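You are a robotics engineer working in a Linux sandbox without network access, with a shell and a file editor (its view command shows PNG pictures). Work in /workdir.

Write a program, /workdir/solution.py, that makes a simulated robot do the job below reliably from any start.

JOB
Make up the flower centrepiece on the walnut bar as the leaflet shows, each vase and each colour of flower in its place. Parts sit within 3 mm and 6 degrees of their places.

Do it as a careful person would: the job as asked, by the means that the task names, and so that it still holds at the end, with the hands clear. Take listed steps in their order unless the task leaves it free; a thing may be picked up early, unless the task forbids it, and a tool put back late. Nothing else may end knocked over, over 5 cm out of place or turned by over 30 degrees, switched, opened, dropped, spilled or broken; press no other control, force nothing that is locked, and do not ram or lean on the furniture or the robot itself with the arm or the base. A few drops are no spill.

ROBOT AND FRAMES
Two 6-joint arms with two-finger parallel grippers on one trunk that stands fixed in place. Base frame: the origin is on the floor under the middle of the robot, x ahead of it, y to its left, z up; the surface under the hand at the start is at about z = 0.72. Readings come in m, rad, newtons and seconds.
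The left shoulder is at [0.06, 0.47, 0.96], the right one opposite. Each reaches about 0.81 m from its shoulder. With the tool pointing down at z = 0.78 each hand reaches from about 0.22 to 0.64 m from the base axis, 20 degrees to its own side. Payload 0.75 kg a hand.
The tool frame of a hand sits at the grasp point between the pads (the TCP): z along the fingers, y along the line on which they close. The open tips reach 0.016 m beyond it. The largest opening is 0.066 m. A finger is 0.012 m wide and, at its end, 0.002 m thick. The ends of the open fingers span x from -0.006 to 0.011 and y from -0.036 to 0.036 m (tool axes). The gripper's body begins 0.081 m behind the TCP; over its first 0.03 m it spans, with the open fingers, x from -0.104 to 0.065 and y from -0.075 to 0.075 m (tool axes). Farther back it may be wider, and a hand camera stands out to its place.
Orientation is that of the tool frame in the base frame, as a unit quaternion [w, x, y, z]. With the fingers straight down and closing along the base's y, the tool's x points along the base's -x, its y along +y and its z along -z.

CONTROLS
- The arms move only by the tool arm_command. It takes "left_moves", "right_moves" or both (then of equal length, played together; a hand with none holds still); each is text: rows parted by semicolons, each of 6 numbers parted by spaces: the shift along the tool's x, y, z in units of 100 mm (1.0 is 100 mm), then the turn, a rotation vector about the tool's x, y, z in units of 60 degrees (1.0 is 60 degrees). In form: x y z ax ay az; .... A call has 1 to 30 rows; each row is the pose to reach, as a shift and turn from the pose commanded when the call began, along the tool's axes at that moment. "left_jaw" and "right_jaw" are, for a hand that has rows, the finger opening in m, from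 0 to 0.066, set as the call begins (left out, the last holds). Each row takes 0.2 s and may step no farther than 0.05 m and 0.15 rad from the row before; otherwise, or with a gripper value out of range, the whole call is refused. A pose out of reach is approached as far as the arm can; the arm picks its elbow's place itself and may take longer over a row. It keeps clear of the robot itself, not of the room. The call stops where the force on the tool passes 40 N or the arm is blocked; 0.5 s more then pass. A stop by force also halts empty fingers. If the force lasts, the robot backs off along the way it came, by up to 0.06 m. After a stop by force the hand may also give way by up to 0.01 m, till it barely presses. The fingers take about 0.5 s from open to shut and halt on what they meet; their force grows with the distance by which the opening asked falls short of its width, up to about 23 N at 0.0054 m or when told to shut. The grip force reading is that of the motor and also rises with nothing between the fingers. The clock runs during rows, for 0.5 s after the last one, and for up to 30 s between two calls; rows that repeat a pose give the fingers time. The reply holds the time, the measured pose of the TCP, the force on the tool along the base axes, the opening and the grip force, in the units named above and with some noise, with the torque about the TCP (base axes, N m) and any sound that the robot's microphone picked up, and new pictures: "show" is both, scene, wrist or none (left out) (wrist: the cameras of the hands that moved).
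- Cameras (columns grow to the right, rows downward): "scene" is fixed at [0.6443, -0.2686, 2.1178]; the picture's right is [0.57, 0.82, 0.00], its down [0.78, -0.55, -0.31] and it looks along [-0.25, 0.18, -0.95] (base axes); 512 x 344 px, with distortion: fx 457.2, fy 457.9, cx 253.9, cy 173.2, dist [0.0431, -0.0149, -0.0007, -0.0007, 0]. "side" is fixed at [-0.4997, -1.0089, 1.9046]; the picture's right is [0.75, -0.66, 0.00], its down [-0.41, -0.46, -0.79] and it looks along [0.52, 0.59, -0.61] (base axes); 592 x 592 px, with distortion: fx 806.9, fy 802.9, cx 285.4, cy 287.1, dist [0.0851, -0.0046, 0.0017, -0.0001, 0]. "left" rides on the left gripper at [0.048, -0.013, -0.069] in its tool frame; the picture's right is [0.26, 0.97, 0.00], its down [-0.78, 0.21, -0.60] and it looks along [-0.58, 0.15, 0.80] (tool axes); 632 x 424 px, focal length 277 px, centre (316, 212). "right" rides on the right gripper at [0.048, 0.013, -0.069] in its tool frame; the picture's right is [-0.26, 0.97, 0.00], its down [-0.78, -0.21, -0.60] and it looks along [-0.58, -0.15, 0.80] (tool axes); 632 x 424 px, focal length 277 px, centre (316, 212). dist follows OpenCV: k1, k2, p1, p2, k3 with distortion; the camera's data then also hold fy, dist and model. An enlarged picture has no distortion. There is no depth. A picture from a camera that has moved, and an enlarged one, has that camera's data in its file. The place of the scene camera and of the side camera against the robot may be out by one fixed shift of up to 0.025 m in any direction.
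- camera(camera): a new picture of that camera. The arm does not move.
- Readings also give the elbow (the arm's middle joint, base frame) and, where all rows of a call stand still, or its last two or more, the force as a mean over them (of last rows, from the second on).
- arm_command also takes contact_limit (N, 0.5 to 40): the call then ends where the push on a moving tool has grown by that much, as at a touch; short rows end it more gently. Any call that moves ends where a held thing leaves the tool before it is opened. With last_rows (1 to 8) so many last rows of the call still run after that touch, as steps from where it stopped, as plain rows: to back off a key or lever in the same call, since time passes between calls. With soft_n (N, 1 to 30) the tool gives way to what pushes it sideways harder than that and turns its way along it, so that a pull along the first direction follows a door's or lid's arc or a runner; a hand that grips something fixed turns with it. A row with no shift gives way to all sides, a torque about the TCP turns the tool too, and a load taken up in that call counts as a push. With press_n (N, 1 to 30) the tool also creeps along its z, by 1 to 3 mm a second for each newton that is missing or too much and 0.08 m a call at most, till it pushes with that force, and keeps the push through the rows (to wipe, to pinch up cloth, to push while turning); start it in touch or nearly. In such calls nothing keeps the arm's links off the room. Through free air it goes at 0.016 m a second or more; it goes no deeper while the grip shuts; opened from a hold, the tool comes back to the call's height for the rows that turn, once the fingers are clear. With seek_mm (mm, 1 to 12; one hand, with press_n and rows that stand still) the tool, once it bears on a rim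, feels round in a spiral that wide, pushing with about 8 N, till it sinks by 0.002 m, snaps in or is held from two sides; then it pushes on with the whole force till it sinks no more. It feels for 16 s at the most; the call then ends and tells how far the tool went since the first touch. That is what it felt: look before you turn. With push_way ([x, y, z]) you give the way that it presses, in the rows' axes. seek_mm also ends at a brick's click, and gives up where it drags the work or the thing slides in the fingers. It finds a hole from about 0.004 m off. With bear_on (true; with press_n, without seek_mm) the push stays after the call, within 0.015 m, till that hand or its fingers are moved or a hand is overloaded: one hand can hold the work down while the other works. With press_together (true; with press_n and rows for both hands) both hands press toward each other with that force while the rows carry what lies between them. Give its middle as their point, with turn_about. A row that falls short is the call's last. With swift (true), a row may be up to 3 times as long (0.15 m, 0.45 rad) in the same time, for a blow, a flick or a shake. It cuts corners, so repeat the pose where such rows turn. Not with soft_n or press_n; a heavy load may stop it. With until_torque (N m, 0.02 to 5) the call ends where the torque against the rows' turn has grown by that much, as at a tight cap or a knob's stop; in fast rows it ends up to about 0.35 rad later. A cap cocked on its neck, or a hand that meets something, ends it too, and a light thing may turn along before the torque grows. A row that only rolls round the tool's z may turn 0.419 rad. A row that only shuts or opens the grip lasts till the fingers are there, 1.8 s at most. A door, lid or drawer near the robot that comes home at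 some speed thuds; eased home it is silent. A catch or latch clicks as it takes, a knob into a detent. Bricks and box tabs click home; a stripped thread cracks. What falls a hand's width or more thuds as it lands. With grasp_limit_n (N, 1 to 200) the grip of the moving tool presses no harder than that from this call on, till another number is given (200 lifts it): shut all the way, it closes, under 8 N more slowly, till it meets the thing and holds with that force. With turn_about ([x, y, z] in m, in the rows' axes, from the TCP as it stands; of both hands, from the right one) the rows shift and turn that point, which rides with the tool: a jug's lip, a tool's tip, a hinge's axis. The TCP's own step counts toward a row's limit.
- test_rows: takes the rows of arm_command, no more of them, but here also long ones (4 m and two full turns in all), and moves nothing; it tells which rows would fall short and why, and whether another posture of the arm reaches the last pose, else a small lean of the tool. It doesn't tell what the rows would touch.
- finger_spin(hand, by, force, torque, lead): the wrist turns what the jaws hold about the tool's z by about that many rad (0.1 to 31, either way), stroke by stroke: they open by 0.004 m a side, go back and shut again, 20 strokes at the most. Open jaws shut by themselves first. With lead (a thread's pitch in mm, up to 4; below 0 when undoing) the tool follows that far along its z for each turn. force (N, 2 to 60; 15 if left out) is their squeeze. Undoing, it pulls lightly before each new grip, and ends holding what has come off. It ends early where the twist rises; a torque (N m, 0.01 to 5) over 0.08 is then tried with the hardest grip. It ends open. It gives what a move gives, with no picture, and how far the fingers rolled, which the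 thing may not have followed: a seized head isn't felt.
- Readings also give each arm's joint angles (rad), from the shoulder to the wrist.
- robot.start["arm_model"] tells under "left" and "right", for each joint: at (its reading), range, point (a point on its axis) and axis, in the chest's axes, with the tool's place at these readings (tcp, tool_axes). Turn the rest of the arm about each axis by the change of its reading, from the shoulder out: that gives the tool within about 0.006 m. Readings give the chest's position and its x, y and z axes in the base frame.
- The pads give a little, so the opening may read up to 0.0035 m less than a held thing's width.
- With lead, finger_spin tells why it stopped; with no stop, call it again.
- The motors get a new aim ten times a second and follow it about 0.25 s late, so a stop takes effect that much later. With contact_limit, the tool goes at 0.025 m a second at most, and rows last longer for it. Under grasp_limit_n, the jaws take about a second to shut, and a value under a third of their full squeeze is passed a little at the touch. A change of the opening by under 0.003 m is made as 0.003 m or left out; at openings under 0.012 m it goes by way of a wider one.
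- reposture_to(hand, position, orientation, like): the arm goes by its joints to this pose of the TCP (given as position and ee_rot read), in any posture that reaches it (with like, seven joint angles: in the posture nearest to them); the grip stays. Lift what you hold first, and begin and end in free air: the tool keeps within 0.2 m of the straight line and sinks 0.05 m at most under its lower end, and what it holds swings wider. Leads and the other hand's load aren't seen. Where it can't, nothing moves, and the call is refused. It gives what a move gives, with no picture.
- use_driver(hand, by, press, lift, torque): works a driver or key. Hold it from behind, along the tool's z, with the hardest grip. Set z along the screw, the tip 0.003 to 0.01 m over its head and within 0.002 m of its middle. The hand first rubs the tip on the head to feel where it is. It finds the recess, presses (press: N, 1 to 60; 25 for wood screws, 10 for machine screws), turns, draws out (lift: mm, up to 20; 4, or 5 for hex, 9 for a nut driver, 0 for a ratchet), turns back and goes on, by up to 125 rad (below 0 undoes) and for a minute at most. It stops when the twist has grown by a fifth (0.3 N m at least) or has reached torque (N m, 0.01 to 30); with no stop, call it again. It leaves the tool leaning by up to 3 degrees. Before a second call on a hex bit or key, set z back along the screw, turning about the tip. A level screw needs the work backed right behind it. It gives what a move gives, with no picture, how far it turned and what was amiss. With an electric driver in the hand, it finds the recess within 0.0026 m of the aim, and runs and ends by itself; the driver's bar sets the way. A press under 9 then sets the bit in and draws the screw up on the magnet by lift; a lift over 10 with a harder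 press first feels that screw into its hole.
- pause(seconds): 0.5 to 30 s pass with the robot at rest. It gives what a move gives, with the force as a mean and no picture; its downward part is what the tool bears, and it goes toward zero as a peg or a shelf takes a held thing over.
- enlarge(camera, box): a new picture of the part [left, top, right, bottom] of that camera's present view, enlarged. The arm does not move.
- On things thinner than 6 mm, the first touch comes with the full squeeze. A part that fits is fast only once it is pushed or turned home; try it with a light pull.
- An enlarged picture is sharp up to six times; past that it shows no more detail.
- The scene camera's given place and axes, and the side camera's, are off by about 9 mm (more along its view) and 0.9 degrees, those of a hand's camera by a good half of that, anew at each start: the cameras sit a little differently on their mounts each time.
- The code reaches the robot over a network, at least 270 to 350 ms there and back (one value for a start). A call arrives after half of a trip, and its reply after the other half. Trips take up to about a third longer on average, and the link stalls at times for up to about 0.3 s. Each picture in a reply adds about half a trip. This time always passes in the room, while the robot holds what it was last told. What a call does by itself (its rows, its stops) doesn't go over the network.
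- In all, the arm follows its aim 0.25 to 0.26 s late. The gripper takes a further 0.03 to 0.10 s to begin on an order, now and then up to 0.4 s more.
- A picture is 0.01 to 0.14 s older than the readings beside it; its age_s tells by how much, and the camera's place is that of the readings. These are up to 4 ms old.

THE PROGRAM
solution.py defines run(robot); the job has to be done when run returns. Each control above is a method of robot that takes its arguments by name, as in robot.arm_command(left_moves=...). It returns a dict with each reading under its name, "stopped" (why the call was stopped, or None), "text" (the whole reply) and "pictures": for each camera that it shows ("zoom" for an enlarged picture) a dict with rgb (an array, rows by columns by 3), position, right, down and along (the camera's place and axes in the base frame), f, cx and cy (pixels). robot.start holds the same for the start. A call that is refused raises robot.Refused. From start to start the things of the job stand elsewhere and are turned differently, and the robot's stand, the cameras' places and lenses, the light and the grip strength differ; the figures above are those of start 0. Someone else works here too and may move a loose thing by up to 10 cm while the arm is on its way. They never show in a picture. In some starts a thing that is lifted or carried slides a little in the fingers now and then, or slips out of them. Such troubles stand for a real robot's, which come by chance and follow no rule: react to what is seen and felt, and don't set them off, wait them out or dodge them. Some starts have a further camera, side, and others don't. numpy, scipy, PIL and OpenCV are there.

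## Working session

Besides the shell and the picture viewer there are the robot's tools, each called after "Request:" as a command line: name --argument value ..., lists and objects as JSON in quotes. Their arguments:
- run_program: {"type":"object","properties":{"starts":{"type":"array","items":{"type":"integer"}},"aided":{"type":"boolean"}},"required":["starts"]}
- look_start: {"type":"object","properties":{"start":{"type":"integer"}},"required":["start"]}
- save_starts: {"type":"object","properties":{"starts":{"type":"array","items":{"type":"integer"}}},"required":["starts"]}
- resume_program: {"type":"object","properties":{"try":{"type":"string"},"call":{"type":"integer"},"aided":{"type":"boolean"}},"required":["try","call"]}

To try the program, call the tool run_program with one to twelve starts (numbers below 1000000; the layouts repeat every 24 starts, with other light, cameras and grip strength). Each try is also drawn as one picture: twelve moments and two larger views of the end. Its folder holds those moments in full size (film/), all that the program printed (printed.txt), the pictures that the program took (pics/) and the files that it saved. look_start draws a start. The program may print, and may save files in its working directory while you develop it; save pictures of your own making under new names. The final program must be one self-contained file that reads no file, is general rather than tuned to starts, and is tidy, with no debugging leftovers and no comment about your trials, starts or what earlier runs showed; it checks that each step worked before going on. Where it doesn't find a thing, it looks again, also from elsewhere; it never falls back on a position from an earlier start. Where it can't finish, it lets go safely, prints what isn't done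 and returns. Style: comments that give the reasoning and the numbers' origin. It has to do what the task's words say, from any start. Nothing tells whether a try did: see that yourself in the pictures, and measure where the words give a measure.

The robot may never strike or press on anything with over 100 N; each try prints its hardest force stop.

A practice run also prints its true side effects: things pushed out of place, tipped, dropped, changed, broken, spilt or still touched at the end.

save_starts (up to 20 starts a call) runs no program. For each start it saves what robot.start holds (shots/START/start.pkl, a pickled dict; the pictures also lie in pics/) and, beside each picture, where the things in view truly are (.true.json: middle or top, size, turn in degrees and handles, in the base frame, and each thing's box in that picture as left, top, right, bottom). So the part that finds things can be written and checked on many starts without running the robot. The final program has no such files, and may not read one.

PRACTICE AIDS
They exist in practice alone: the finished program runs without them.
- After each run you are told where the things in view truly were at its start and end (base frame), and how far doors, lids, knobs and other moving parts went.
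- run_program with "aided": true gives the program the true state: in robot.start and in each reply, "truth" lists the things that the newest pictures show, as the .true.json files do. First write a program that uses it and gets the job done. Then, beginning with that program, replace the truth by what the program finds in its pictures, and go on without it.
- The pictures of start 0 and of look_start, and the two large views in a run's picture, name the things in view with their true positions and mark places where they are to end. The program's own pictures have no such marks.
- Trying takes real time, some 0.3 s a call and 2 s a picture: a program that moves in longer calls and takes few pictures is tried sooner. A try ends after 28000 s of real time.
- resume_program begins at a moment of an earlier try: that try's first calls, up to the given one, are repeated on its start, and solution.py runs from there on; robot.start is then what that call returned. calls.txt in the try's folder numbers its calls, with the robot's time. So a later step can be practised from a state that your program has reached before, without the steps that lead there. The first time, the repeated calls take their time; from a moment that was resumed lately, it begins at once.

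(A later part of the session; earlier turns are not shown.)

```bash
cd /workdir && cat src/a_head.py src/b_arm.py
```

```text
"""Make up the flower centrepiece on the walnut bar.

The leaflet's steps, in order: three tall vases, four short vases, three candle cups, three
tealights, then the red, the yellow and the white flowers.

The sockets leave half a millimetre of play, far less than the error of the arms' readings, so
the program first calibrates both arms and all cameras on the bar, whose shape is known.  Parts
are found by the scene camera, measured again by the hand that takes them, and watched from the
side by the other hand while they go in.  All lengths are in metres, all angles in radians.
"""
import collections
import copy
import itertools

import cv2
import numpy as np
from scipy.spatial.transform import Rotation

UP = np.array([0.0, 0.0, 1.0])
TABLE = 0.72  # the calibration ties the world frame to the table top at this height


class Setback(Exception):
    """A step did not work out; the job looks at the table again and makes a new plan."""


def unit(v):
    return v / np.maximum(np.linalg.norm(v, axis=-1, keepdims=True), 1e-12)


def norm(v):
    return np.linalg.norm(v, axis=-1)


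def turn(axis, angle):
    """Rotation matrices about coordinate axis 0, 1 or 2, for one angle or an array of them."""
    angle = np.asarray(angle, float)
    i, j = (axis + 1) % 3, (axis + 2) % 3
    m = np.zeros(angle.shape + (3, 3))
    m[..., axis, axis] = 1
    m[..., i, i] = m[..., j, j] = np.cos(angle)
    m[..., j, i] = np.sin(angle)
    m[..., i, j] = -m[..., j, i]
    return m


def from_rotvec(v):
    return cv2.Rodrigues(np.asarray(v, float))[0]


def to_rotvec(m):
    return Rotation.from_matrix(m).as_rotvec()


def frame_about(axis):
    """A right-handed frame whose z is the given axis; the identity for an upright one."""
    swing = np.cross(UP, axis)
    if norm(swing) < 1e-9:
        return np.eye(3) if axis[2] > 0 else turn(0, np.pi)
    return from_rotvec(unit(swing) * np.arctan2(norm(swing), axis[2]))


def angle_between(a, b):
    return np.arccos(np.clip(np.sum(unit(a) * unit(b), -1), -1, 1))


def tool_axes(heading, pitch):
    """Fingers down, then raised by pitch toward the heading; the hand's camera is underneath."""
    return turn(2, heading) @ turn(1, np.pi - np.asarray(pitch))


def grid(*axes):
    """All combinations of the given values, one to a row."""
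    return np.stack(np.meshgrid(*axes, indexing="ij"), -1).reshape(-1, len(axes))


def ring(count):
    a = (np.arange(count) + 0.3) * 2 * np.pi / count
    return np.stack([np.cos(a), np.sin(a), 0 * a], 1)


# ---------------------------------------------------------------------------------- the arms

# Link lengths as robot.start["arm_model"] gives them; the upper arm is cranked by 0.05955.
UPPER, CRANK = np.hypot(0.3, 0.05955), np.arctan2(0.05955, 0.3)
FOREARM, HAND = 0.3, 0.19974
# The joint ranges used: inside the arm's own, and away from the two singular postures
# (elbow stretched at CRANK, wrist straight at 0), where the controller would swing.
JOINT_LOW = np.array([-2.0, -1.5, 0.42, -2.9, 0.18, -2.9])
JOINT_HIGH = np.array([2.0, 1.17, 2.95, 2.9, 2.08, 2.9])
# A soft joint comes to rest off its aim: it sags under the weight beyond it, and friction holds it
# anywhere within a band.  Fitted to the readings, each as a fixed part and a part per metre of lever.
SAG = np.array([[0, 0.0006, 0.0041, 0, 0, 0], [0, 0.0347, 0.016, 0.1035, 0.0735, 0]])
HALF_BAND = np.array([[0.0049, 0.0026, 0, 0.0027, 0.0016, 0.0059], [0, 0.0193, 0.026, 0, 0.0317, 0]])
JAW_MAX = 0.066
# Spread expected of: six joint zeros, the shoulder's place, the camera's place and its aim.
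CALIBRATION_SPREAD = np.array([0.012] * 3 + [0.05] * 3 + [0.004] * 3 + [0.006] * 3 + [0.01] * 3)


def links(q):
    """Elbow, wrist and TCP (from the shoulder) and the tool's axes, for one or many postures."""
    waist = turn(2, q[..., 0])
    elbow = (waist @ turn(1, q[..., 1] + CRANK))[..., 2] * UPPER
    forearm = waist @ turn(1, q[..., 1] + q[..., 2])
    wrist = elbow + forearm[..., 2] * FOREARM
    axes = forearm @ turn(2, q[..., 3]) @ turn(1, q[..., 4]) @ turn(2, q[..., 5])
    return elbow, wrist, wrist + axes[..., 2] * HAND, axes


def reach_to(wrist):
    """The first three joints that put the wrist there, elbow up; stretched if it is too far."""
    out = np.hypot(wrist[..., 0], wrist[..., 1])
    cos = np.clip((np.sum(wrist ** 2, -1) - UPPER ** 2 - FOREARM ** 2) / (2 * UPPER * FOREARM), -1, 1)
    bend = np.arccos(cos)
    lean = np.arctan2(out, wrist[..., 2]) - np.arctan2(FOREARM * np.sin(bend), UPPER + FOREARM * cos)
    return np.stack([np.arctan2(wrist[..., 1], wrist[..., 0]), lean - CRANK, bend + CRANK], -1)


def levers(q):
    """The lever that the weight has on each joint in one posture."""
    elbow, wrist, tcp, _ = links(q)
    hand = 0.45 * wrist + 0.55 * tcp
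    out = turn(2, q[0])[:, 0]
    rolled = turn(2, q[0]) @ turn(1, q[1] + q[2]) @ turn(2, q[3])
    twist = np.cross(UP, hand - wrist) @ rolled
    return np.array([0, (elbow + wrist + hand) @ out / 2, (hand + 0.6 * wrist - 1.6 * elbow) @ out / 1.3,
                     twist[2], twist[1], 0])


class Arm:
    """One arm.  Poses and postures here are true ones: the readings plus the calibration."""

    def __init__(self, robot, side):
        self.robot, self.side = robot, side
        model = robot.start["arm_model"][side]
        self.mount = np.add(robot.start["chest position"], model["point"][1])
        self.out = 1 if side == "left" else -1  # the sign of y on this arm's side
        self.mirror = np.array([-self.out, 1, 1, -self.out, 1, -self.out], float)
        self.calibration = np.zeros(15)
        self.held = None  # the part in the fingers
        self.grasp = None  # how it was meant to be held
        self.grip = None  # a copy of that part in tool axes
        self.read(robot.start)
        self.jaw = JAW_MAX
        self.aim = self.joints.copy()  # the joint readings last commanded
        self.lead = np.zeros(6)  # where the aim lies in each joint's band: -1 to 1
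        self.trim = np.zeros((6, 2))  # what has been learned of each joint's sag and band
        self.doubt = np.tile(np.diag([0.004, 0.002]) ** 2, (6, 1, 1))  # and its covariance

    def read(self, reply):
        """Take in the readings.  The joint angles are coarse, so the pose reading refines them."""
        w, x, y, z = reply[self.side + "_ee_rot"]
        axes = Rotation.from_quat([x, y, z, w]).as_matrix()
        q = np.array(reply[self.side + "_joint angles"])[[0, 1, 3, 4, 5, 6]] * self.mirror
        _, _, tcp, turned = links(q + np.vstack([np.zeros(6), 1e-5 * np.eye(6)]))
        # Errors in units of the readings' steadiness: 0.1 mm, 0.7 mrad, and 0.6 mrad a joint.
        error = np.hstack([(tcp + self.mount - reply[self.side + "_position"]) / 1e-4,
                           to_rotvec(turned @ axes.T) / 7e-4])
        slope = (error[1:] - error[0]).T / 1e-5
        self.joints = q - np.linalg.solve(slope.T @ slope + np.eye(6) / 6e-4 ** 2, slope.T @ error[0])
        self.width = reply[self.side + "_grip_width"]

    @property
    def shoulder(self):
        return self.mount + self.calibration[6:9]

    @property
    def q(self):
        return self.joints + self.calibration[:6]

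    def pose(self, q=None):
        _, _, tcp, axes = links(self.q if q is None else q)
        return tcp + self.shoulder, axes

    def hold(self, part):
        """Note how the part lies in the fingers."""
        tcp, axes = self.pose()
        self.held, self.grip = part, part.at((part.foot - tcp) @ axes, part.axis @ axes)

    def carried(self):
        """The held part, brought up to date with the hand's pose."""
        tcp, axes = self.pose()
        self.held.foot, self.held.axis = tcp + axes @ self.grip.foot, axes @ self.grip.axis
        return self.held

    def solve(self, tcp, axes):
        """The posture for a pose (or for arrays of poses), with the wrist bent the usual way."""
        first = reach_to(tcp - axes[..., 2] * HAND - self.shoulder)
        m = np.swapaxes(turn(2, first[..., 0]) @ turn(1, first[..., 1] + first[..., 2]), -1, -2) @ axes
        last = [np.arctan2(m[..., 1, 2], m[..., 0, 2]), np.arccos(np.clip(m[..., 2, 2], -1, 1)),
                np.arctan2(m[..., 2, 1], -m[..., 2, 0])]
        return np.concatenate([first, np.stack(last, -1)], -1)

    def room(self, q):
        """How far the posture is inside the ranges used; below zero it is not to be taken."""
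        q = q - self.calibration[:6]
        return np.minimum(q - JOINT_LOW, JOINT_HIGH - q).min(-1)

    def settle_at(self, q):
        """Go to a posture by the one absolute command, after which the aim is known exactly."""
        self.aim = q - self.calibration[:6]
        _, _, tcp, axes = links(self.aim)
        x, y, z, w = Rotation.from_matrix(axes).as_quat()
        self.read(self.robot.reposture_to(
            hand=self.side, position=(tcp + self.mount).tolist(), orientation=[w, x, y, z],
            like=np.insert(self.aim * self.mirror, 2, 0.0).tolist()))
        self.lead = np.zeros(6)

    def send(self, aims, jaw=None, **options):
        """Command joint readings, one to a row; steps too long for a row are split."""
        rows = [self.aim]
        for aim in aims:
            _, _, tcp, axes = links(np.array([rows[-1], aim]))
            count = int(max(norm(tcp[1] - tcp[0]) / 0.042, norm(to_rotvec(axes[0].T @ axes[1])) / 0.125,
                            abs(aim - rows[-1]).max() / 0.2)) + 1
            rows += list(np.linspace(rows[-1], aim, count + 1)[1:])
        if jaw is not None:
            self.jaw = float(np.clip(jaw, 0, JAW_MAX))
            options[self.side + "_jaw"] = self.jaw
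        for first in range(1, len(rows), 30):
            _, _, tcp, axes = links(np.array(rows[first - 1:first + 30]))
            moves = np.hstack([(tcp[1:] - tcp[0]) @ axes[0] / 0.1,
                               to_rotvec(axes[0].T @ axes[1:]) / (np.pi / 3)])
            options[self.side + "_moves"] = ";".join(" ".join("%.6f" % v for v in row) for row in moves)
            reply = self.robot.arm_command(**options)
            self.read(reply)
            self.aim = rows[min(first + 29, len(rows) - 1)]
            if reply["stopped"]:
                note("STOP", self.side, reply["text"])  #DBG
                self.lead = np.zeros(6)
                self.aim = self.joints - self.give(self.q)
                raise Setback("the %s arm stopped: %s" % (self.side, reply["stopped"]))
        return reply

    def give(self, q):
        """By how much the readings will differ from the aim in this posture, with the present lead."""
        lever = levers(q)
        band = HALF_BAND[0] + HALF_BAND[1] * abs(lever) + self.trim[:, 1]
        return SAG[0] + SAG[1] * lever + self.trim[:, 0] - self.lead * band

    def follow(self, path, free=True, **options):
        """Follow postures.  A joint that has to move is led by its friction; one that has not is
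        aimed at the middle of its band, where nothing shakes it loose."""
        start = last = self.q
        self.lead, aims = np.zeros(6), []
        for q in path:
            moves = abs(q - last) > 0.0007
            self.lead = np.where(moves, np.sign(q - last), self.lead)
            last = np.where(moves, q, last)
            aims.append(q - self.calibration[:6] - self.give(q))
        reply = self.send(aims, **options)
        self.doubt += np.diag([0.0008, 0.0004]) ** 2 + np.diag([0.008, 0.002]) ** 2 * min(norm(last - start), 1)
        if free:  # nothing was touched, so the miss tells of the joints that moved (a Kalman step)
            seen = np.stack([abs(self.lead), -self.lead], 1)
            spread = np.einsum("jab,jb->ja", self.doubt, seen)
            gain = spread / (np.sum(spread * seen, 1, keepdims=True) + 0.0018 ** 2)
            self.trim += gain * np.clip(self.q - path[-1], -0.02, 0.02)[:, None]
            self.trim = np.clip(self.trim, [-0.04, -0.003], [0.04, 0.004])
            self.trim[0, 0] = 0  # the waist's axis is upright
            self.doubt -= gain[:, :, None] * spread[:, None]
        return reply

    def line(self, tcp, axes, step):
        """Postures along the straight line from the present pose, slowing down at its end."""
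        here, turned = self.pose()
        swing = to_rotvec(turned.T @ axes)
        count = int(max(norm(tcp - here), 0.2 * norm(swing)) / step) + 1
        share = np.r_[np.arange(1, count) / count, 1 - 0.3 / count, 1] if count > 1 else np.ones(1)
        path = self.solve(here + share[:, None] * (tcp - here),
                          turned @ Rotation.from_rotvec(share[:, None] * swing).as_matrix())
        if self.room(path[-1]) < -0.16 or abs(np.diff(np.vstack([self.q, path]), axis=0)).max() > 0.7:
            raise Setback("the %s arm cannot follow the line" % self.side)
        return list(path)

    def glide(self, tcp, axes, step=0.008, **options):
        return self.follow(self.line(tcp, axes, step), **options)

    def shifted(self, point, shifts, joints=(1, 1, 1)):
        """Postures that shift a point of the tool (given in its axes) a little, by the chosen ones
        of waist, shoulder and elbow alone.  Every joint moves in small jumps, so the fewer the better."""
        tcp, axes = self.pose(self.q + 1e-4 * np.eye(4, 6, -1))
        places = tcp + axes @ point
        slope = (places[1:] - places[0]).T / 1e-4 * joints
        steps = np.linalg.solve(slope.T @ slope + 0.0005 * np.eye(3), slope.T @ np.transpose(shifts)).T
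        return list(self.q + np.pad(steps, ((0, 0), (0, 3))))

    def home_in(self, tcp, axes, within=0.001, point=np.zeros(3), tries=10):
        """Bring a point of the tool to where it lies at this pose; tells whether that worked.

        within is the miss allowed: one number, or three for outward, sideways and upward.
        """
        goal = tcp + axes @ point
        for left in range(tries, -1, -1):
            here, turned = self.pose()
            miss = goal - here - turned @ point
            off = abs(miss @ turn(2, self.q[0])) > within
            aimed = norm(to_rotvec(turned.T @ axes)) < (0.016 if 2 * left > tries else 0.03)
            if left == 0 or aimed and not off.any():
                return not off.any()
            in_plane = off[0] | off[2]
            self.follow(self.shifted(point, [miss], (off[1], in_plane, in_plane)) if aimed else [self.solve(tcp, axes)])

    def look(self, point=None, size=None):
        """A picture from rest; enlarged to show that much around a point, if one is given."""
        if point is None:
            reply = self.robot.arm_command(**{self.side + "_moves": "0 0 0 0 0 0", "show": "wrist"})
            self.read(reply)
            self.view = View(reply["pictures"][self.side], self)
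            return self.view
        self.read(self.robot.pause(seconds=0.5))
        self.view.joints = self.joints
        box = self.view.at(*self.view.placed(self.calibration)).box_around(point, size)
        return View(self.robot.enlarge(camera=self.side, box=box)["pictures"]["zoom"], self)

    def set_jaw(self, width, **options):
        """Open or shut on the spot; four rows cover the fingers' delay and travel."""
        return self.send([self.aim] * 4, jaw=width, **options)

    def swing(self, start, goal, rise=0.0, count=24):
        """Postures for a long move: the wrist sweeps round the shoulder, with a hump of rise."""
        share = np.linspace(0, 1, count + 1)[1:]
        share = (share ** 2 * (3 - 2 * share))[:, None]
        path = start + share * (goal - start)
        _, wrist, _, _ = links(np.array([start, goal]))
        ends = np.stack([np.hypot(wrist[:, 0], wrist[:, 1]), wrist[:, 2]], 1)
        out, height = (ends[0] + share * (ends[1] - ends[0])).T
        height = height + rise * np.sqrt(np.sin(np.pi * share[:, 0]).clip(0))
        out = np.minimum(out, np.sqrt(np.maximum(max(0.595, norm(wrist).max()) ** 2 - height ** 2, 0.01)))
        path[:, :3] = reach_to(np.stack([out * np.cos(path[:, 0]), out * np.sin(path[:, 0]), height], 1))
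        return path

    def raised(self, q, height):
        """Postures from q straight up to that height of the TCP, drawn in where the reach ends."""
        tcp, axes = self.pose(q)
        lifts = np.linspace(0, max(height - tcp[2], 0), int(max(height - tcp[2], 0) / 0.02) + 2)
        wrist = tcp + lifts[:, None] * UP - axes[:, 2] * HAND - self.shoulder
        most = np.sqrt(max(0.598, norm(wrist[0])) ** 2 - wrist[:, 2] ** 2)
        wrist[:, :2] *= np.minimum(most / norm(wrist[:, :2]), 1)[:, None]
        return self.solve(wrist + axes[:, 2] * HAND + self.shoulder, np.broadcast_to(axes, (len(lifts), 3, 3)))

    def parked(self):
        """Folded beside the shoulder, out of the scene camera's way and the other arm's."""
        return self.solve(self.mount + [0.17, 0.02 * self.out, 0.14], tool_axes(0.1 * self.out, 0.1))
```

```bash
cd /workdir && cat src/c_view.py src/d_things.py src/e_parts.py
```

```text
# --------------------------------------------------------------------- pictures and edge fits

class View:
    """A picture with its camera.  For a hand's camera, arm and joints tell where it was."""

    def __init__(self, picture, arm=None):
        self.rgb = np.asarray(picture["rgb"])
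        self.eye = np.array(picture["position"], float)
        u, _, vt = np.linalg.svd(np.array([picture["right"], picture["down"], picture["along"]]).T)
        self.axes = u @ vt
        self.focal = np.array([picture["f"], picture.get("fy", picture["f"])], float)
        self.centre = np.array([picture["cx"], picture["cy"]]) - 0.5  # pixel centres are whole
        self.lens = picture.get("dist")
        self.smooth = cv2.GaussianBlur(self.rgb.astype(np.float32), (0, 0), 0.7)
        self.arm = arm
        if arm:
            self.joints, self.width = arm.joints.copy(), arm.width
            _, _, tcp, axes = links(self.joints)
            self.on_tool = axes.T @ (self.eye - tcp - arm.mount), axes.T @ self.axes
            self.eye, self.axes = self.placed(arm.calibration)

    def placed(self, calibration):
        _, _, tcp, axes = links(self.joints + calibration[:6])
        eye = self.arm.mount + calibration[6:9] + tcp + axes @ (self.on_tool[0] + calibration[9:12])
        return eye, axes @ from_rotvec(calibration[12:]) @ self.on_tool[1]

    def at(self, eye, axes):
        other = copy.copy(self)
        other.eye, other.axes = eye, axes
        return other

    def nudged(self, x):
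        return self.at(self.eye + x[:3], from_rotvec(x[3:6]) @ self.axes)

    def project(self, points):
        d = (points - self.eye) @ self.axes
        p = d[..., :2] / np.maximum(d[..., 2:], 1e-3)
        if self.lens is not None:
            k1, k2, p1, p2 = self.lens[:4]
            r2 = np.minimum(np.sum(p ** 2, -1, keepdims=True), 2.0)
            p = p * (1 + k1 * r2 + k2 * r2 ** 2 + 2 * (p @ [p2, p1])[..., None]) + r2 * [p2, p1]
        return p * self.focal + self.centre

    def inside(self, pixels, border=3):
        return np.all((pixels > border) & (pixels < np.array(self.rgb.shape[1::-1]) - 1 - border), -1)

    def scale(self, point):
        """Pixels to a metre at that point."""
        return self.focal[0] / max((point - self.eye) @ self.axes[:, 2], 0.03)

    def box_around(self, point, size):
        """The part of the picture that shows a ball of that size; at most six times enlarged."""
        whole = np.array(self.rgb.shape[1::-1])
        half = whole / 2 * np.clip(size * self.scale(point) / whole[1], 1 / 6, 1)
        middle = np.clip(self.project(point), half, whole - half)
        return np.round(np.r_[middle - half, middle + half]).astype(int).tolist()

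    def plan(self, xs, ys, z, image=None):
        """The picture as seen from above on the level z; rows run along xs, columns along ys."""
        pixels = self.project(grid(xs, ys, [z])).reshape(len(xs), len(ys), 2)
        return sample(self.smooth if image is None else image, pixels), self.inside(pixels, 1)


def sample(image, pixels):
    """Interpolated values at an array of pixels of any shape."""
    flat = pixels.reshape(-1, 2).astype(np.float32)
    padded = np.vstack([flat, np.zeros((-len(flat) % 1024, 2), np.float32)]).reshape(-1, 1024, 2)
    values = cv2.remap(image, padded, None, cv2.INTER_LINEAR, borderMode=cv2.BORDER_REPLICATE)
    return values.reshape((-1,) + image.shape[2:])[:len(flat)].reshape(pixels.shape[:-1] + image.shape[2:])


class Outline:
    """Points on a thing's edges.  At each: the edge's direction, the way out of the thing,
    whether the picture gets lighter (+1) or darker (-1) that way or either (0), and whether
    the edge faces the camera."""

    def __init__(self, pieces):
        columns = zip(*[(p, np.broadcast_to(t, p.shape), np.broadcast_to(o, p.shape),
                         np.broadcast_to(s, len(p)), np.broadcast_to(f, len(p))) for p, t, o, s, f in pieces])
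        self.points, self.along, self.out, self.step, self.facing = map(np.concatenate, columns)

    def in_picture(self, view):
        pixels = view.project(self.points)
        across = unit((view.project(self.points + 1e-4 * self.along) - pixels)[:, ::-1] * [1, -1])
        outward = np.sum((view.project(self.points + 1e-4 * self.out) - pixels) * across, 1)
        return pixels, across * np.where(outward < 0, -1, 1)[:, None]


def find_edges(view, pixels, across, step, reach):
    """The best colour edge within reach pixels of each point, and whether there is one."""
    s = np.arange(-reach - 1.5, reach + 1.51, 0.5)
    line = pixels[:, None] + across[:, None] * s[:, None]
    side = across[:, None, ::-1] * [1, -1]
    profile = np.mean([sample(view.smooth, line + k * side) for k in (-1.5, 0, 1.5)], 0)
    change = profile[:, 2:] - profile[:, :-2]
    strength = norm(change) * (step[:, None] * change.sum(2) >= 0)
    left, middle, right = strength[:, :-2], strength[:, 1:-1], strength[:, 2:]
    s = s[2:-2]
    score = np.sqrt(middle) * (middle > left) * (middle >= right) * np.exp(-0.5 * (s / reach) ** 2)
    best = (np.arange(len(pixels)), score.argmax(1))
    a, b, c = left[best], middle[best], right[best]
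    shift = s[best[1]] + np.clip(0.25 * (a - c) / np.minimum(a - 2 * b + c, -1e-6), -0.5, 0.5)
    return pixels + across * shift[:, None], (score[best] > 0) & (b > 2.5)  # grain stays below 2.5


class Sight:
    """One thing in one picture, as a function of the unknowns with the given indices.

    model(x) gives the view and the thing; hidden(points) tells which points are covered.
    """

    def __init__(self, model, unknowns, hidden=None):
        self.model, self.unknowns, self.hidden = model, list(unknowns), hidden
        self.seen = None

    def match(self, x, reach):
        view, thing = self.model(x)
        outline = thing.outline(view.eye)
        pixels, across = outline.in_picture(view)
        if self.seen is None or self.hidden is None:
            self.seen = ~self.hidden(outline.points) if self.hidden else np.ones(len(pixels), bool)
        self.shown = self.seen & outline.facing & view.inside(pixels)
        edges, found = find_edges(view, pixels, across, outline.step, reach)
        self.used = self.shown & found
        self.edges, self.across = edges[self.used], across[self.used]

    def misses(self, x):
        view, thing = self.model(x)
        return np.sum((view.project(thing.outline(view.eye).points[self.used]) - self.edges) * self.across, 1)

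    def agreement(self, x):
        """How many of the points in sight have an edge within a pixel, and how many there are."""
        return int(np.sum(abs(self.misses(x)) < 1.0)), int(self.shown.sum())


def fit(sights, x, spread, reaches=(6, 4, 3, 2, 2), mean=0.0):
    """Pull outlines onto the pictures' edges (robust Gauss-Newton, with a prior about mean).

    Neighbouring points share their errors, so each counts as if good to only one pixel.
    Returns the unknowns and their covariance.
    """
    x, spread = np.array(x, float), np.asarray(spread, float)
    for reach in reaches:
        linear = []
        for sight in sights:
            if reach:
                sight.match(x, reach)
            miss = sight.misses(x)
            slope = np.zeros((len(miss), len(x)))
            for i in sight.unknowns:
                slope[:, i] = (sight.misses(x + 1e-5 * (np.arange(len(x)) == i)) - miss) / 1e-5
            linear.append((miss, slope))
        miss, slope = map(np.concatenate, zip(*linear))
        step = np.zeros(len(x))
        for softness in (0.5, 0.35, 0.25, 0.25):
            weight = 1 / (1 + ((miss + slope @ step) / (softness * (reach or 2))) ** 2)
            information = slope.T @ (slope * weight[:, None]) + np.diag(spread ** -2)
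            step = -np.linalg.solve(information, slope.T @ (weight * miss) + (x - mean) / spread ** 2)
        x += step
    return x, np.linalg.inv(information)


def edge_directions(view, blur):
    """At each pixel the direction of the edge there, with its angle doubled so that light on dark
    is the same as dark on light; of length 1 at a clear edge and 0 where there is none."""
    picture = np.log(cv2.GaussianBlur(view.smooth, (0, 0), blur) + 20)
    gx, gy = (cv2.Sobel(picture, cv2.CV_32F, *order) / 8 for order in ((1, 0), (0, 1)))
    size = np.sum(gx ** 2 + gy ** 2, -1) + (0.015 / blur) ** 2
    return np.dstack([np.sum(gx ** 2 - gy ** 2, -1) / size, np.sum(2 * gx * gy, -1) / size])


def edge_scores(view, directions, thing, shifts, hidden):
    """For each shift of a thing, how many points of its outline lie along an edge."""
    outline = thing.outline(view.eye)
    _, across = outline.in_picture(view)
    keep = outline.facing & ~hidden(outline.points)
    if not keep.any():
        return np.zeros(len(shifts))
    wanted = np.stack([across[keep, 0] ** 2 - across[keep, 1] ** 2, 2 * across[keep, 0] * across[keep, 1]], 1)
    pixels = view.project(outline.points[keep] + shifts[:, None])
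    return np.sum(np.sum(sample(directions, pixels) * wanted, -1) * view.inside(pixels), 1)


# ---------------------------------------------------------------------------------- the things

# The bar, measured in enlarged pictures.  Its x runs from the leaflet's left to its right, its
# y away from the robot: seven vase sockets at the back, three cup sockets in front.
BAR_HALF = np.array([0.185, 0.060, 0.015])
BAR_TOP = TABLE + 0.030
SOCKETS = np.array([[0.052 * k, 0.028, 0] for k in range(-3, 4)] + [[0.104 * k, -0.026, 0] for k in (-1, 0, 1)])
SOCKET_RADII = [0.0134] * 7 + [0.0234] * 3


def box_distance(points, middle, axes, half):
    d = abs((points - middle) @ axes) - half
    return norm(np.maximum(d, 0)) + np.minimum(d.max(-1), 0)


class Bar:
    def __init__(self, x, y, yaw):
        self.place = np.array([x, y, yaw], float)
        self.axes = turn(2, yaw)
        self.top = np.array([x, y, BAR_TOP])
        self.filled = ()  # sockets with a part in them, whose rims say nothing

    def moved(self, x):
        other = Bar(*(self.place + x))
        other.filled = self.filled
        return other

    def socket(self, index):
        return self.top + self.axes @ SOCKETS[index]

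    def outline(self, eye):
        pieces = []
        for index, radius in enumerate(SOCKET_RADII):
            out = ring(28 if index < 7 else 40) @ self.axes.T
            pieces.append((self.socket(index) + radius * out, out[:, [1, 0, 2]] * [-1, 1, 0], out,
                           1, index not in self.filled))
        for i, count in ((0, 22), (1, 64)):
            along = self.axes[:, 1 - i]
            run = np.linspace(-0.96, 0.96, count)[:, None] * BAR_HALF[1 - i] * along
            for out in (self.axes[:, i], -self.axes[:, i]):
                middle = self.top + BAR_HALF[i] * out
                # Where the side is in view the edge lies between two faces of walnut;
                # elsewhere the lighter table begins there.
                pieces.append((middle + run, along, out, int((eye - middle) @ out < 0), True))
        return Outline(pieces)

    def distance(self, points):
        return box_distance(points, self.top - BAR_HALF[2] * UP, self.axes, BAR_HALF)

    def probes(self, gap):
        """Pairs of points astride the edges, the first of each on the lighter side."""
        outline = self.outline(self.top + UP)
        keep = np.repeat([i not in self.filled for i in range(11)], [28] * 7 + [40] * 3 + [172])
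        points, out = outline.points[keep][::2], outline.out[keep][::2]
        return points + gap * out, points - gap * out


def lightness(view, blur):
    return np.log(cv2.GaussianBlur(view.rgb[..., 1].astype(np.float32), (0, 0), blur) + 10)


def spot_bar(view, filled=()):
    """Search the whole table for the bar: dark sockets in a slab that is darker than the table."""
    xs, ys = np.arange(0.15, 0.95, 0.002), np.arange(-0.6, 0.6, 0.002)
    picture, _ = view.plan(xs, ys, BAR_TOP, lightness(view, 0.7))
    slopes = [cv2.Sobel(picture, cv2.CV_32F, *order) / 8 for order in ((0, 1), (1, 0))]
    size = np.hypot(*slopes) + 0.03  # edges count by their direction, hardly by their contrast
    best = (-1.0, None)
    for yaw in np.radians(np.arange(-130, -49, 2)):
        bar = Bar(0, 0, yaw)
        outline = bar.outline(UP * 2)
        keep = outline.facing & np.repeat([i not in filled for i in range(11)], [28] * 7 + [40] * 3 + [172])
        cells = np.round(outline.points[keep, :2] / 0.002).astype(int) + 100
        score = 0
        for i in (0, 1):
            kernel = np.zeros((201, 201), np.float32)
            np.add.at(kernel, tuple(cells.T), outline.out[keep, i] / keep.sum())
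            score = score + cv2.filter2D(slopes[i] / size, -1, kernel, borderType=cv2.BORDER_CONSTANT)
        row, column = np.unravel_index(score.argmax(), score.shape)
        if score.max() > best[0]:
            best = (score.max(), Bar(xs[row], ys[column], yaw))
    note("spot_bar", best[0], best[1].place)  #DBG
    best[1].filled = filled
    return best[1] if best[0] > 0.25 else None


def first_aim(view, bar, hidden):
    """A rough camera correction for an uncalibrated hand: slide the bar's pattern over the picture.

    The range covers 6 degrees of wrist error together with the scene camera's 35 mm.
    """
    picture = lightness(view, 1.5)
    light, dark = bar.probes(0.004)
    shifts = grid(*[np.arange(-72, 73, 3)] * 2)[:, None]
    open_air = (~hidden).astype(np.float32)
    best = (-np.inf,)
    for rise, roll in grid([-0.03, -0.015, 0, 0.015, 0.03], np.radians(np.arange(-8, 9, 2))):
        trial = view.nudged(np.r_[0, 0, rise, 0, 0, roll])
        a, b = trial.project(light) + shifts, trial.project(dark) + shifts
        contrast = np.clip(sample(picture, a) - sample(picture, b), -0.25, 0.25)
        score = np.sum(contrast * sample(open_air, b) * view.inside(b), 1)
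        if score.max() > best[0]:
            best = (score.max(), trial.project(dark) + shifts[score.argmax()])
    x, keep = np.zeros(6), view.inside(best[1])
    for _ in range(4):
        trials = [view.nudged(x + d).project(dark[keep]).ravel() for d in np.vstack([np.zeros(6), 1e-5 * np.eye(6)])]
        slope = (np.array(trials[1:]) - trials[0]).T / 1e-5
        hold = np.diag([1e5] * 3 + [1e3] * 3)
        x += np.linalg.solve(slope.T @ slope + hold, slope.T @ (best[1][keep].ravel() - trials[0]) - hold @ x)
    return x


# Radius and height of each kind of part, and the radius of the ring that shows on its top.
SHAPES = {"tall": (0.013, 0.105, 0.009), "short": (0.013, 0.075, 0.009),
          "cup": (0.023, 0.035, 0.0204), "tealight": (0.019, 0.015, 0.0), "flower": (0.002, 0.134, 0.0)}
HEAD_RADIUS, HEAD_HEIGHT, HEART_RADIUS = 0.021, 0.014, 0.0062
BLOCK_TOP, BLOCK_FLOOR = TABLE + 0.040, TABLE + 0.008  # the flowers' block and the bottom of its holes


def cylinder_distance(points, foot, axis, radius, low, high):
    along = (points - foot) @ axis
    out = np.sqrt(np.maximum(np.sum((points - foot) ** 2, -1) - along ** 2, 0)) - radius
    beyond = np.maximum(low - along, along - high)
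    return np.hypot(np.maximum(out, 0), np.maximum(beyond, 0)) + np.minimum(np.maximum(out, beyond), 0)


class Part:
    """A vase, cup, tealight or flower: a cylinder from its foot along its axis."""

    def __init__(self, kind, foot, axis=UP, colour=None):
        self.kind, self.colour, self.name = kind, colour, object()
        self.foot, self.axis = np.array(foot, float), np.array(axis, float)
        self.radius, self.height, self.mouth = SHAPES[kind]
        self.sunk = 0.0  # how much of its lower end is out of sight in a hole
        self.place = None  # the socket that it stands in or over, once it is put there

    @property
    def top(self):
        return self.foot + self.height * self.axis

    def at(self, foot, axis):
        other = copy.copy(self)
        other.foot, other.axis = foot, axis
        return other

    def moved(self, x):
        """Shifted by x[:3], and tipped about its middle by x[3:5]."""
        axis = unit(self.axis + frame_about(self.axis)[:, :2] @ x[3:5])
        return self.at(self.foot + x[:3] + (self.axis - axis) * self.height / 2, axis)

    def distance(self, points):
        d = cylinder_distance(points, self.foot, self.axis, self.radius, 0, self.height)
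        if self.kind == "flower":
            d = np.minimum(d, cylinder_distance(points, self.foot, self.axis, HEAD_RADIUS,
                                                self.height - HEAD_HEIGHT, self.height))
        return d

    def outline(self, eye):
        flower = self.kind == "flower"
        offset = eye - self.foot
        rise = offset @ self.axis
        toward = unit(offset - rise * self.axis)
        side = np.cross(self.axis, toward)
        cos = min(self.radius / (offset @ toward), 1.0)
        heights = np.arange(0.003, self.height - (0.025 if flower else 0.002), 0.002)
        pieces = []
        for sign in (1, -1):
            out = cos * toward + sign * np.sqrt(1 - cos ** 2) * side
            pieces.append((self.foot + self.radius * out + heights[:, None] * self.axis, self.axis, out,
                           0, (heights > self.sunk + 0.002) & (cos < 0.7)))
        out = ring(8 if flower else int(self.radius / 0.0004)) @ np.array([toward, side, self.axis])
        along, near = np.cross(self.axis, out), out @ toward > cos + 0.15
        pieces.append((self.foot + self.radius * out, along, out, 0, (near | (rise < 0)) & (self.sunk == 0)))
        if not flower:
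            pieces.append((self.top + (self.radius - 0.0003) * out - 0.0003 * self.axis, along, out,
                           0, ~near if rise > self.height else near))
        if flower:  # its heart shows from above
            out = ring(24) @ np.array([toward, side, self.axis])
            pieces.append((self.top - 0.002 * self.axis + HEART_RADIUS * out, np.cross(self.axis, out), out,
                           0, rise - self.height > 0.6 * (offset @ toward)))
        if self.mouth:
            pieces.append((self.top + self.mouth * out, along, out, 0, rise - self.height > 0.3 * (offset @ toward)))
        return Outline(pieces)


class Box:
    def __init__(self, middle, axes, half):
        self.middle, self.axes, self.half = np.array(middle), axes, np.array(half)

    def distance(self, points):
        return box_distance(points, self.middle, self.axes, self.half)


# The gripper behind its fingers, in tool axes (middle, half size), measured in the other hand's
# pictures: the fingers' rail, the camera, the bracket on the other side, and the wrist.
HAND_BOXES = [([0.0025, 0, -0.087], [0.0225, 0.075, 0.019]), ([0.050, 0, -0.083], [0.015, 0.027, 0.020]),
              ([-0.06, 0, -0.112], [0.06, 0.025, 0.026]), ([0, 0, -0.17], [0.035, 0.04, 0.065])]
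FINGER_TIP = 0.016


def finger_section(back):
    """Half the width and the thickness of a finger, that far back from its tip."""
    return np.minimum(0.006 + 0.38 * back, 0.031), np.minimum(0.002 + 0.39 * back, 0.026)


class Hand:
    """A gripper as something that stands in the way."""

    def __init__(self, tcp, axes, width, own_camera=False):
        self.tcp, self.axes, self.width = tcp, axes, width
        self.boxes = [] if own_camera else HAND_BOXES

    def distance(self, points):
        p = (points - self.tcp) @ self.axes
        back, y = FINGER_TIP - p[..., 2], abs(p[..., 1]) - self.width / 2
        half, thick = finger_section(back)
        d = np.max([-back, back - 0.084, -y, 0.93 * (y - thick), 0.93 * (abs(p[..., 0]) - half)], 0)
        for middle, size in self.boxes:
            d = np.minimum(d, box_distance(p, middle, np.eye(3), size))
        return d


def hand_points(width):
    """Points over the gripper's surface in tool axes, closest together near the finger tips."""
    points = []
    for back in (0, 0.004, 0.008, 0.013, 0.019, 0.026, 0.034, 0.043, 0.053, 0.063, 0.073, 0.083):
        half, thick = finger_section(back)
        section = grid(np.linspace(-half, half, 3 if back < 0.02 else 5), [width / 2, width / 2 + thick],
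                       [FINGER_TIP - back])
        points += [section, section * [1, -1, 1]]
    for middle, size in HAND_BOXES:
        cells = grid(*[np.linspace(-1, 1, int(2 * s / 0.02) + 2) for s in size])
        points.append(middle + cells[abs(cells).max(1) == 1] * size)
    return np.vstack(points)


def nearest(solids, points):
    return np.min([solid.distance(points) for solid in solids], 0)


def shadow(eye, solids, margin=0.002):
    """A test for points that the solids hide from the eye."""
    def hidden(points):
        ray = eye - points
        steps = np.minimum(np.arange(0.002, 0.45, 0.004), norm(ray)[:, None] - 0.02)
        probes = points[:, None] + unit(ray)[:, None] * steps[..., None]
        return nearest(solids, probes).min(1) < margin if solids else np.zeros(len(points), bool)
    return hidden


def finger_mask(view, margin):
    """The pixels of a hand's picture that its own fingers cover."""
    mask = np.zeros(view.rgb.shape[:2], np.uint8)
    tcp, axes = view.arm.pose(view.joints + view.arm.calibration[:6])
    for sign in (1, -1):
        points = hand_points(view.width)[:200]
        points = tcp + points[(points[:, 1] * sign > 0) & (points[:, 2] > -0.06)] @ axes.T
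        pixels = view.project(points[(points - view.eye) @ view.axes[:, 2] > 0.004])
        hull = cv2.convexHull(np.clip(pixels, -5000, 5000).astype(np.int32))
        cv2.fillConvexPoly(mask, hull, 1)
        cv2.polylines(mask, [hull], True, 1, 2 * margin)
    return mask > 0
```

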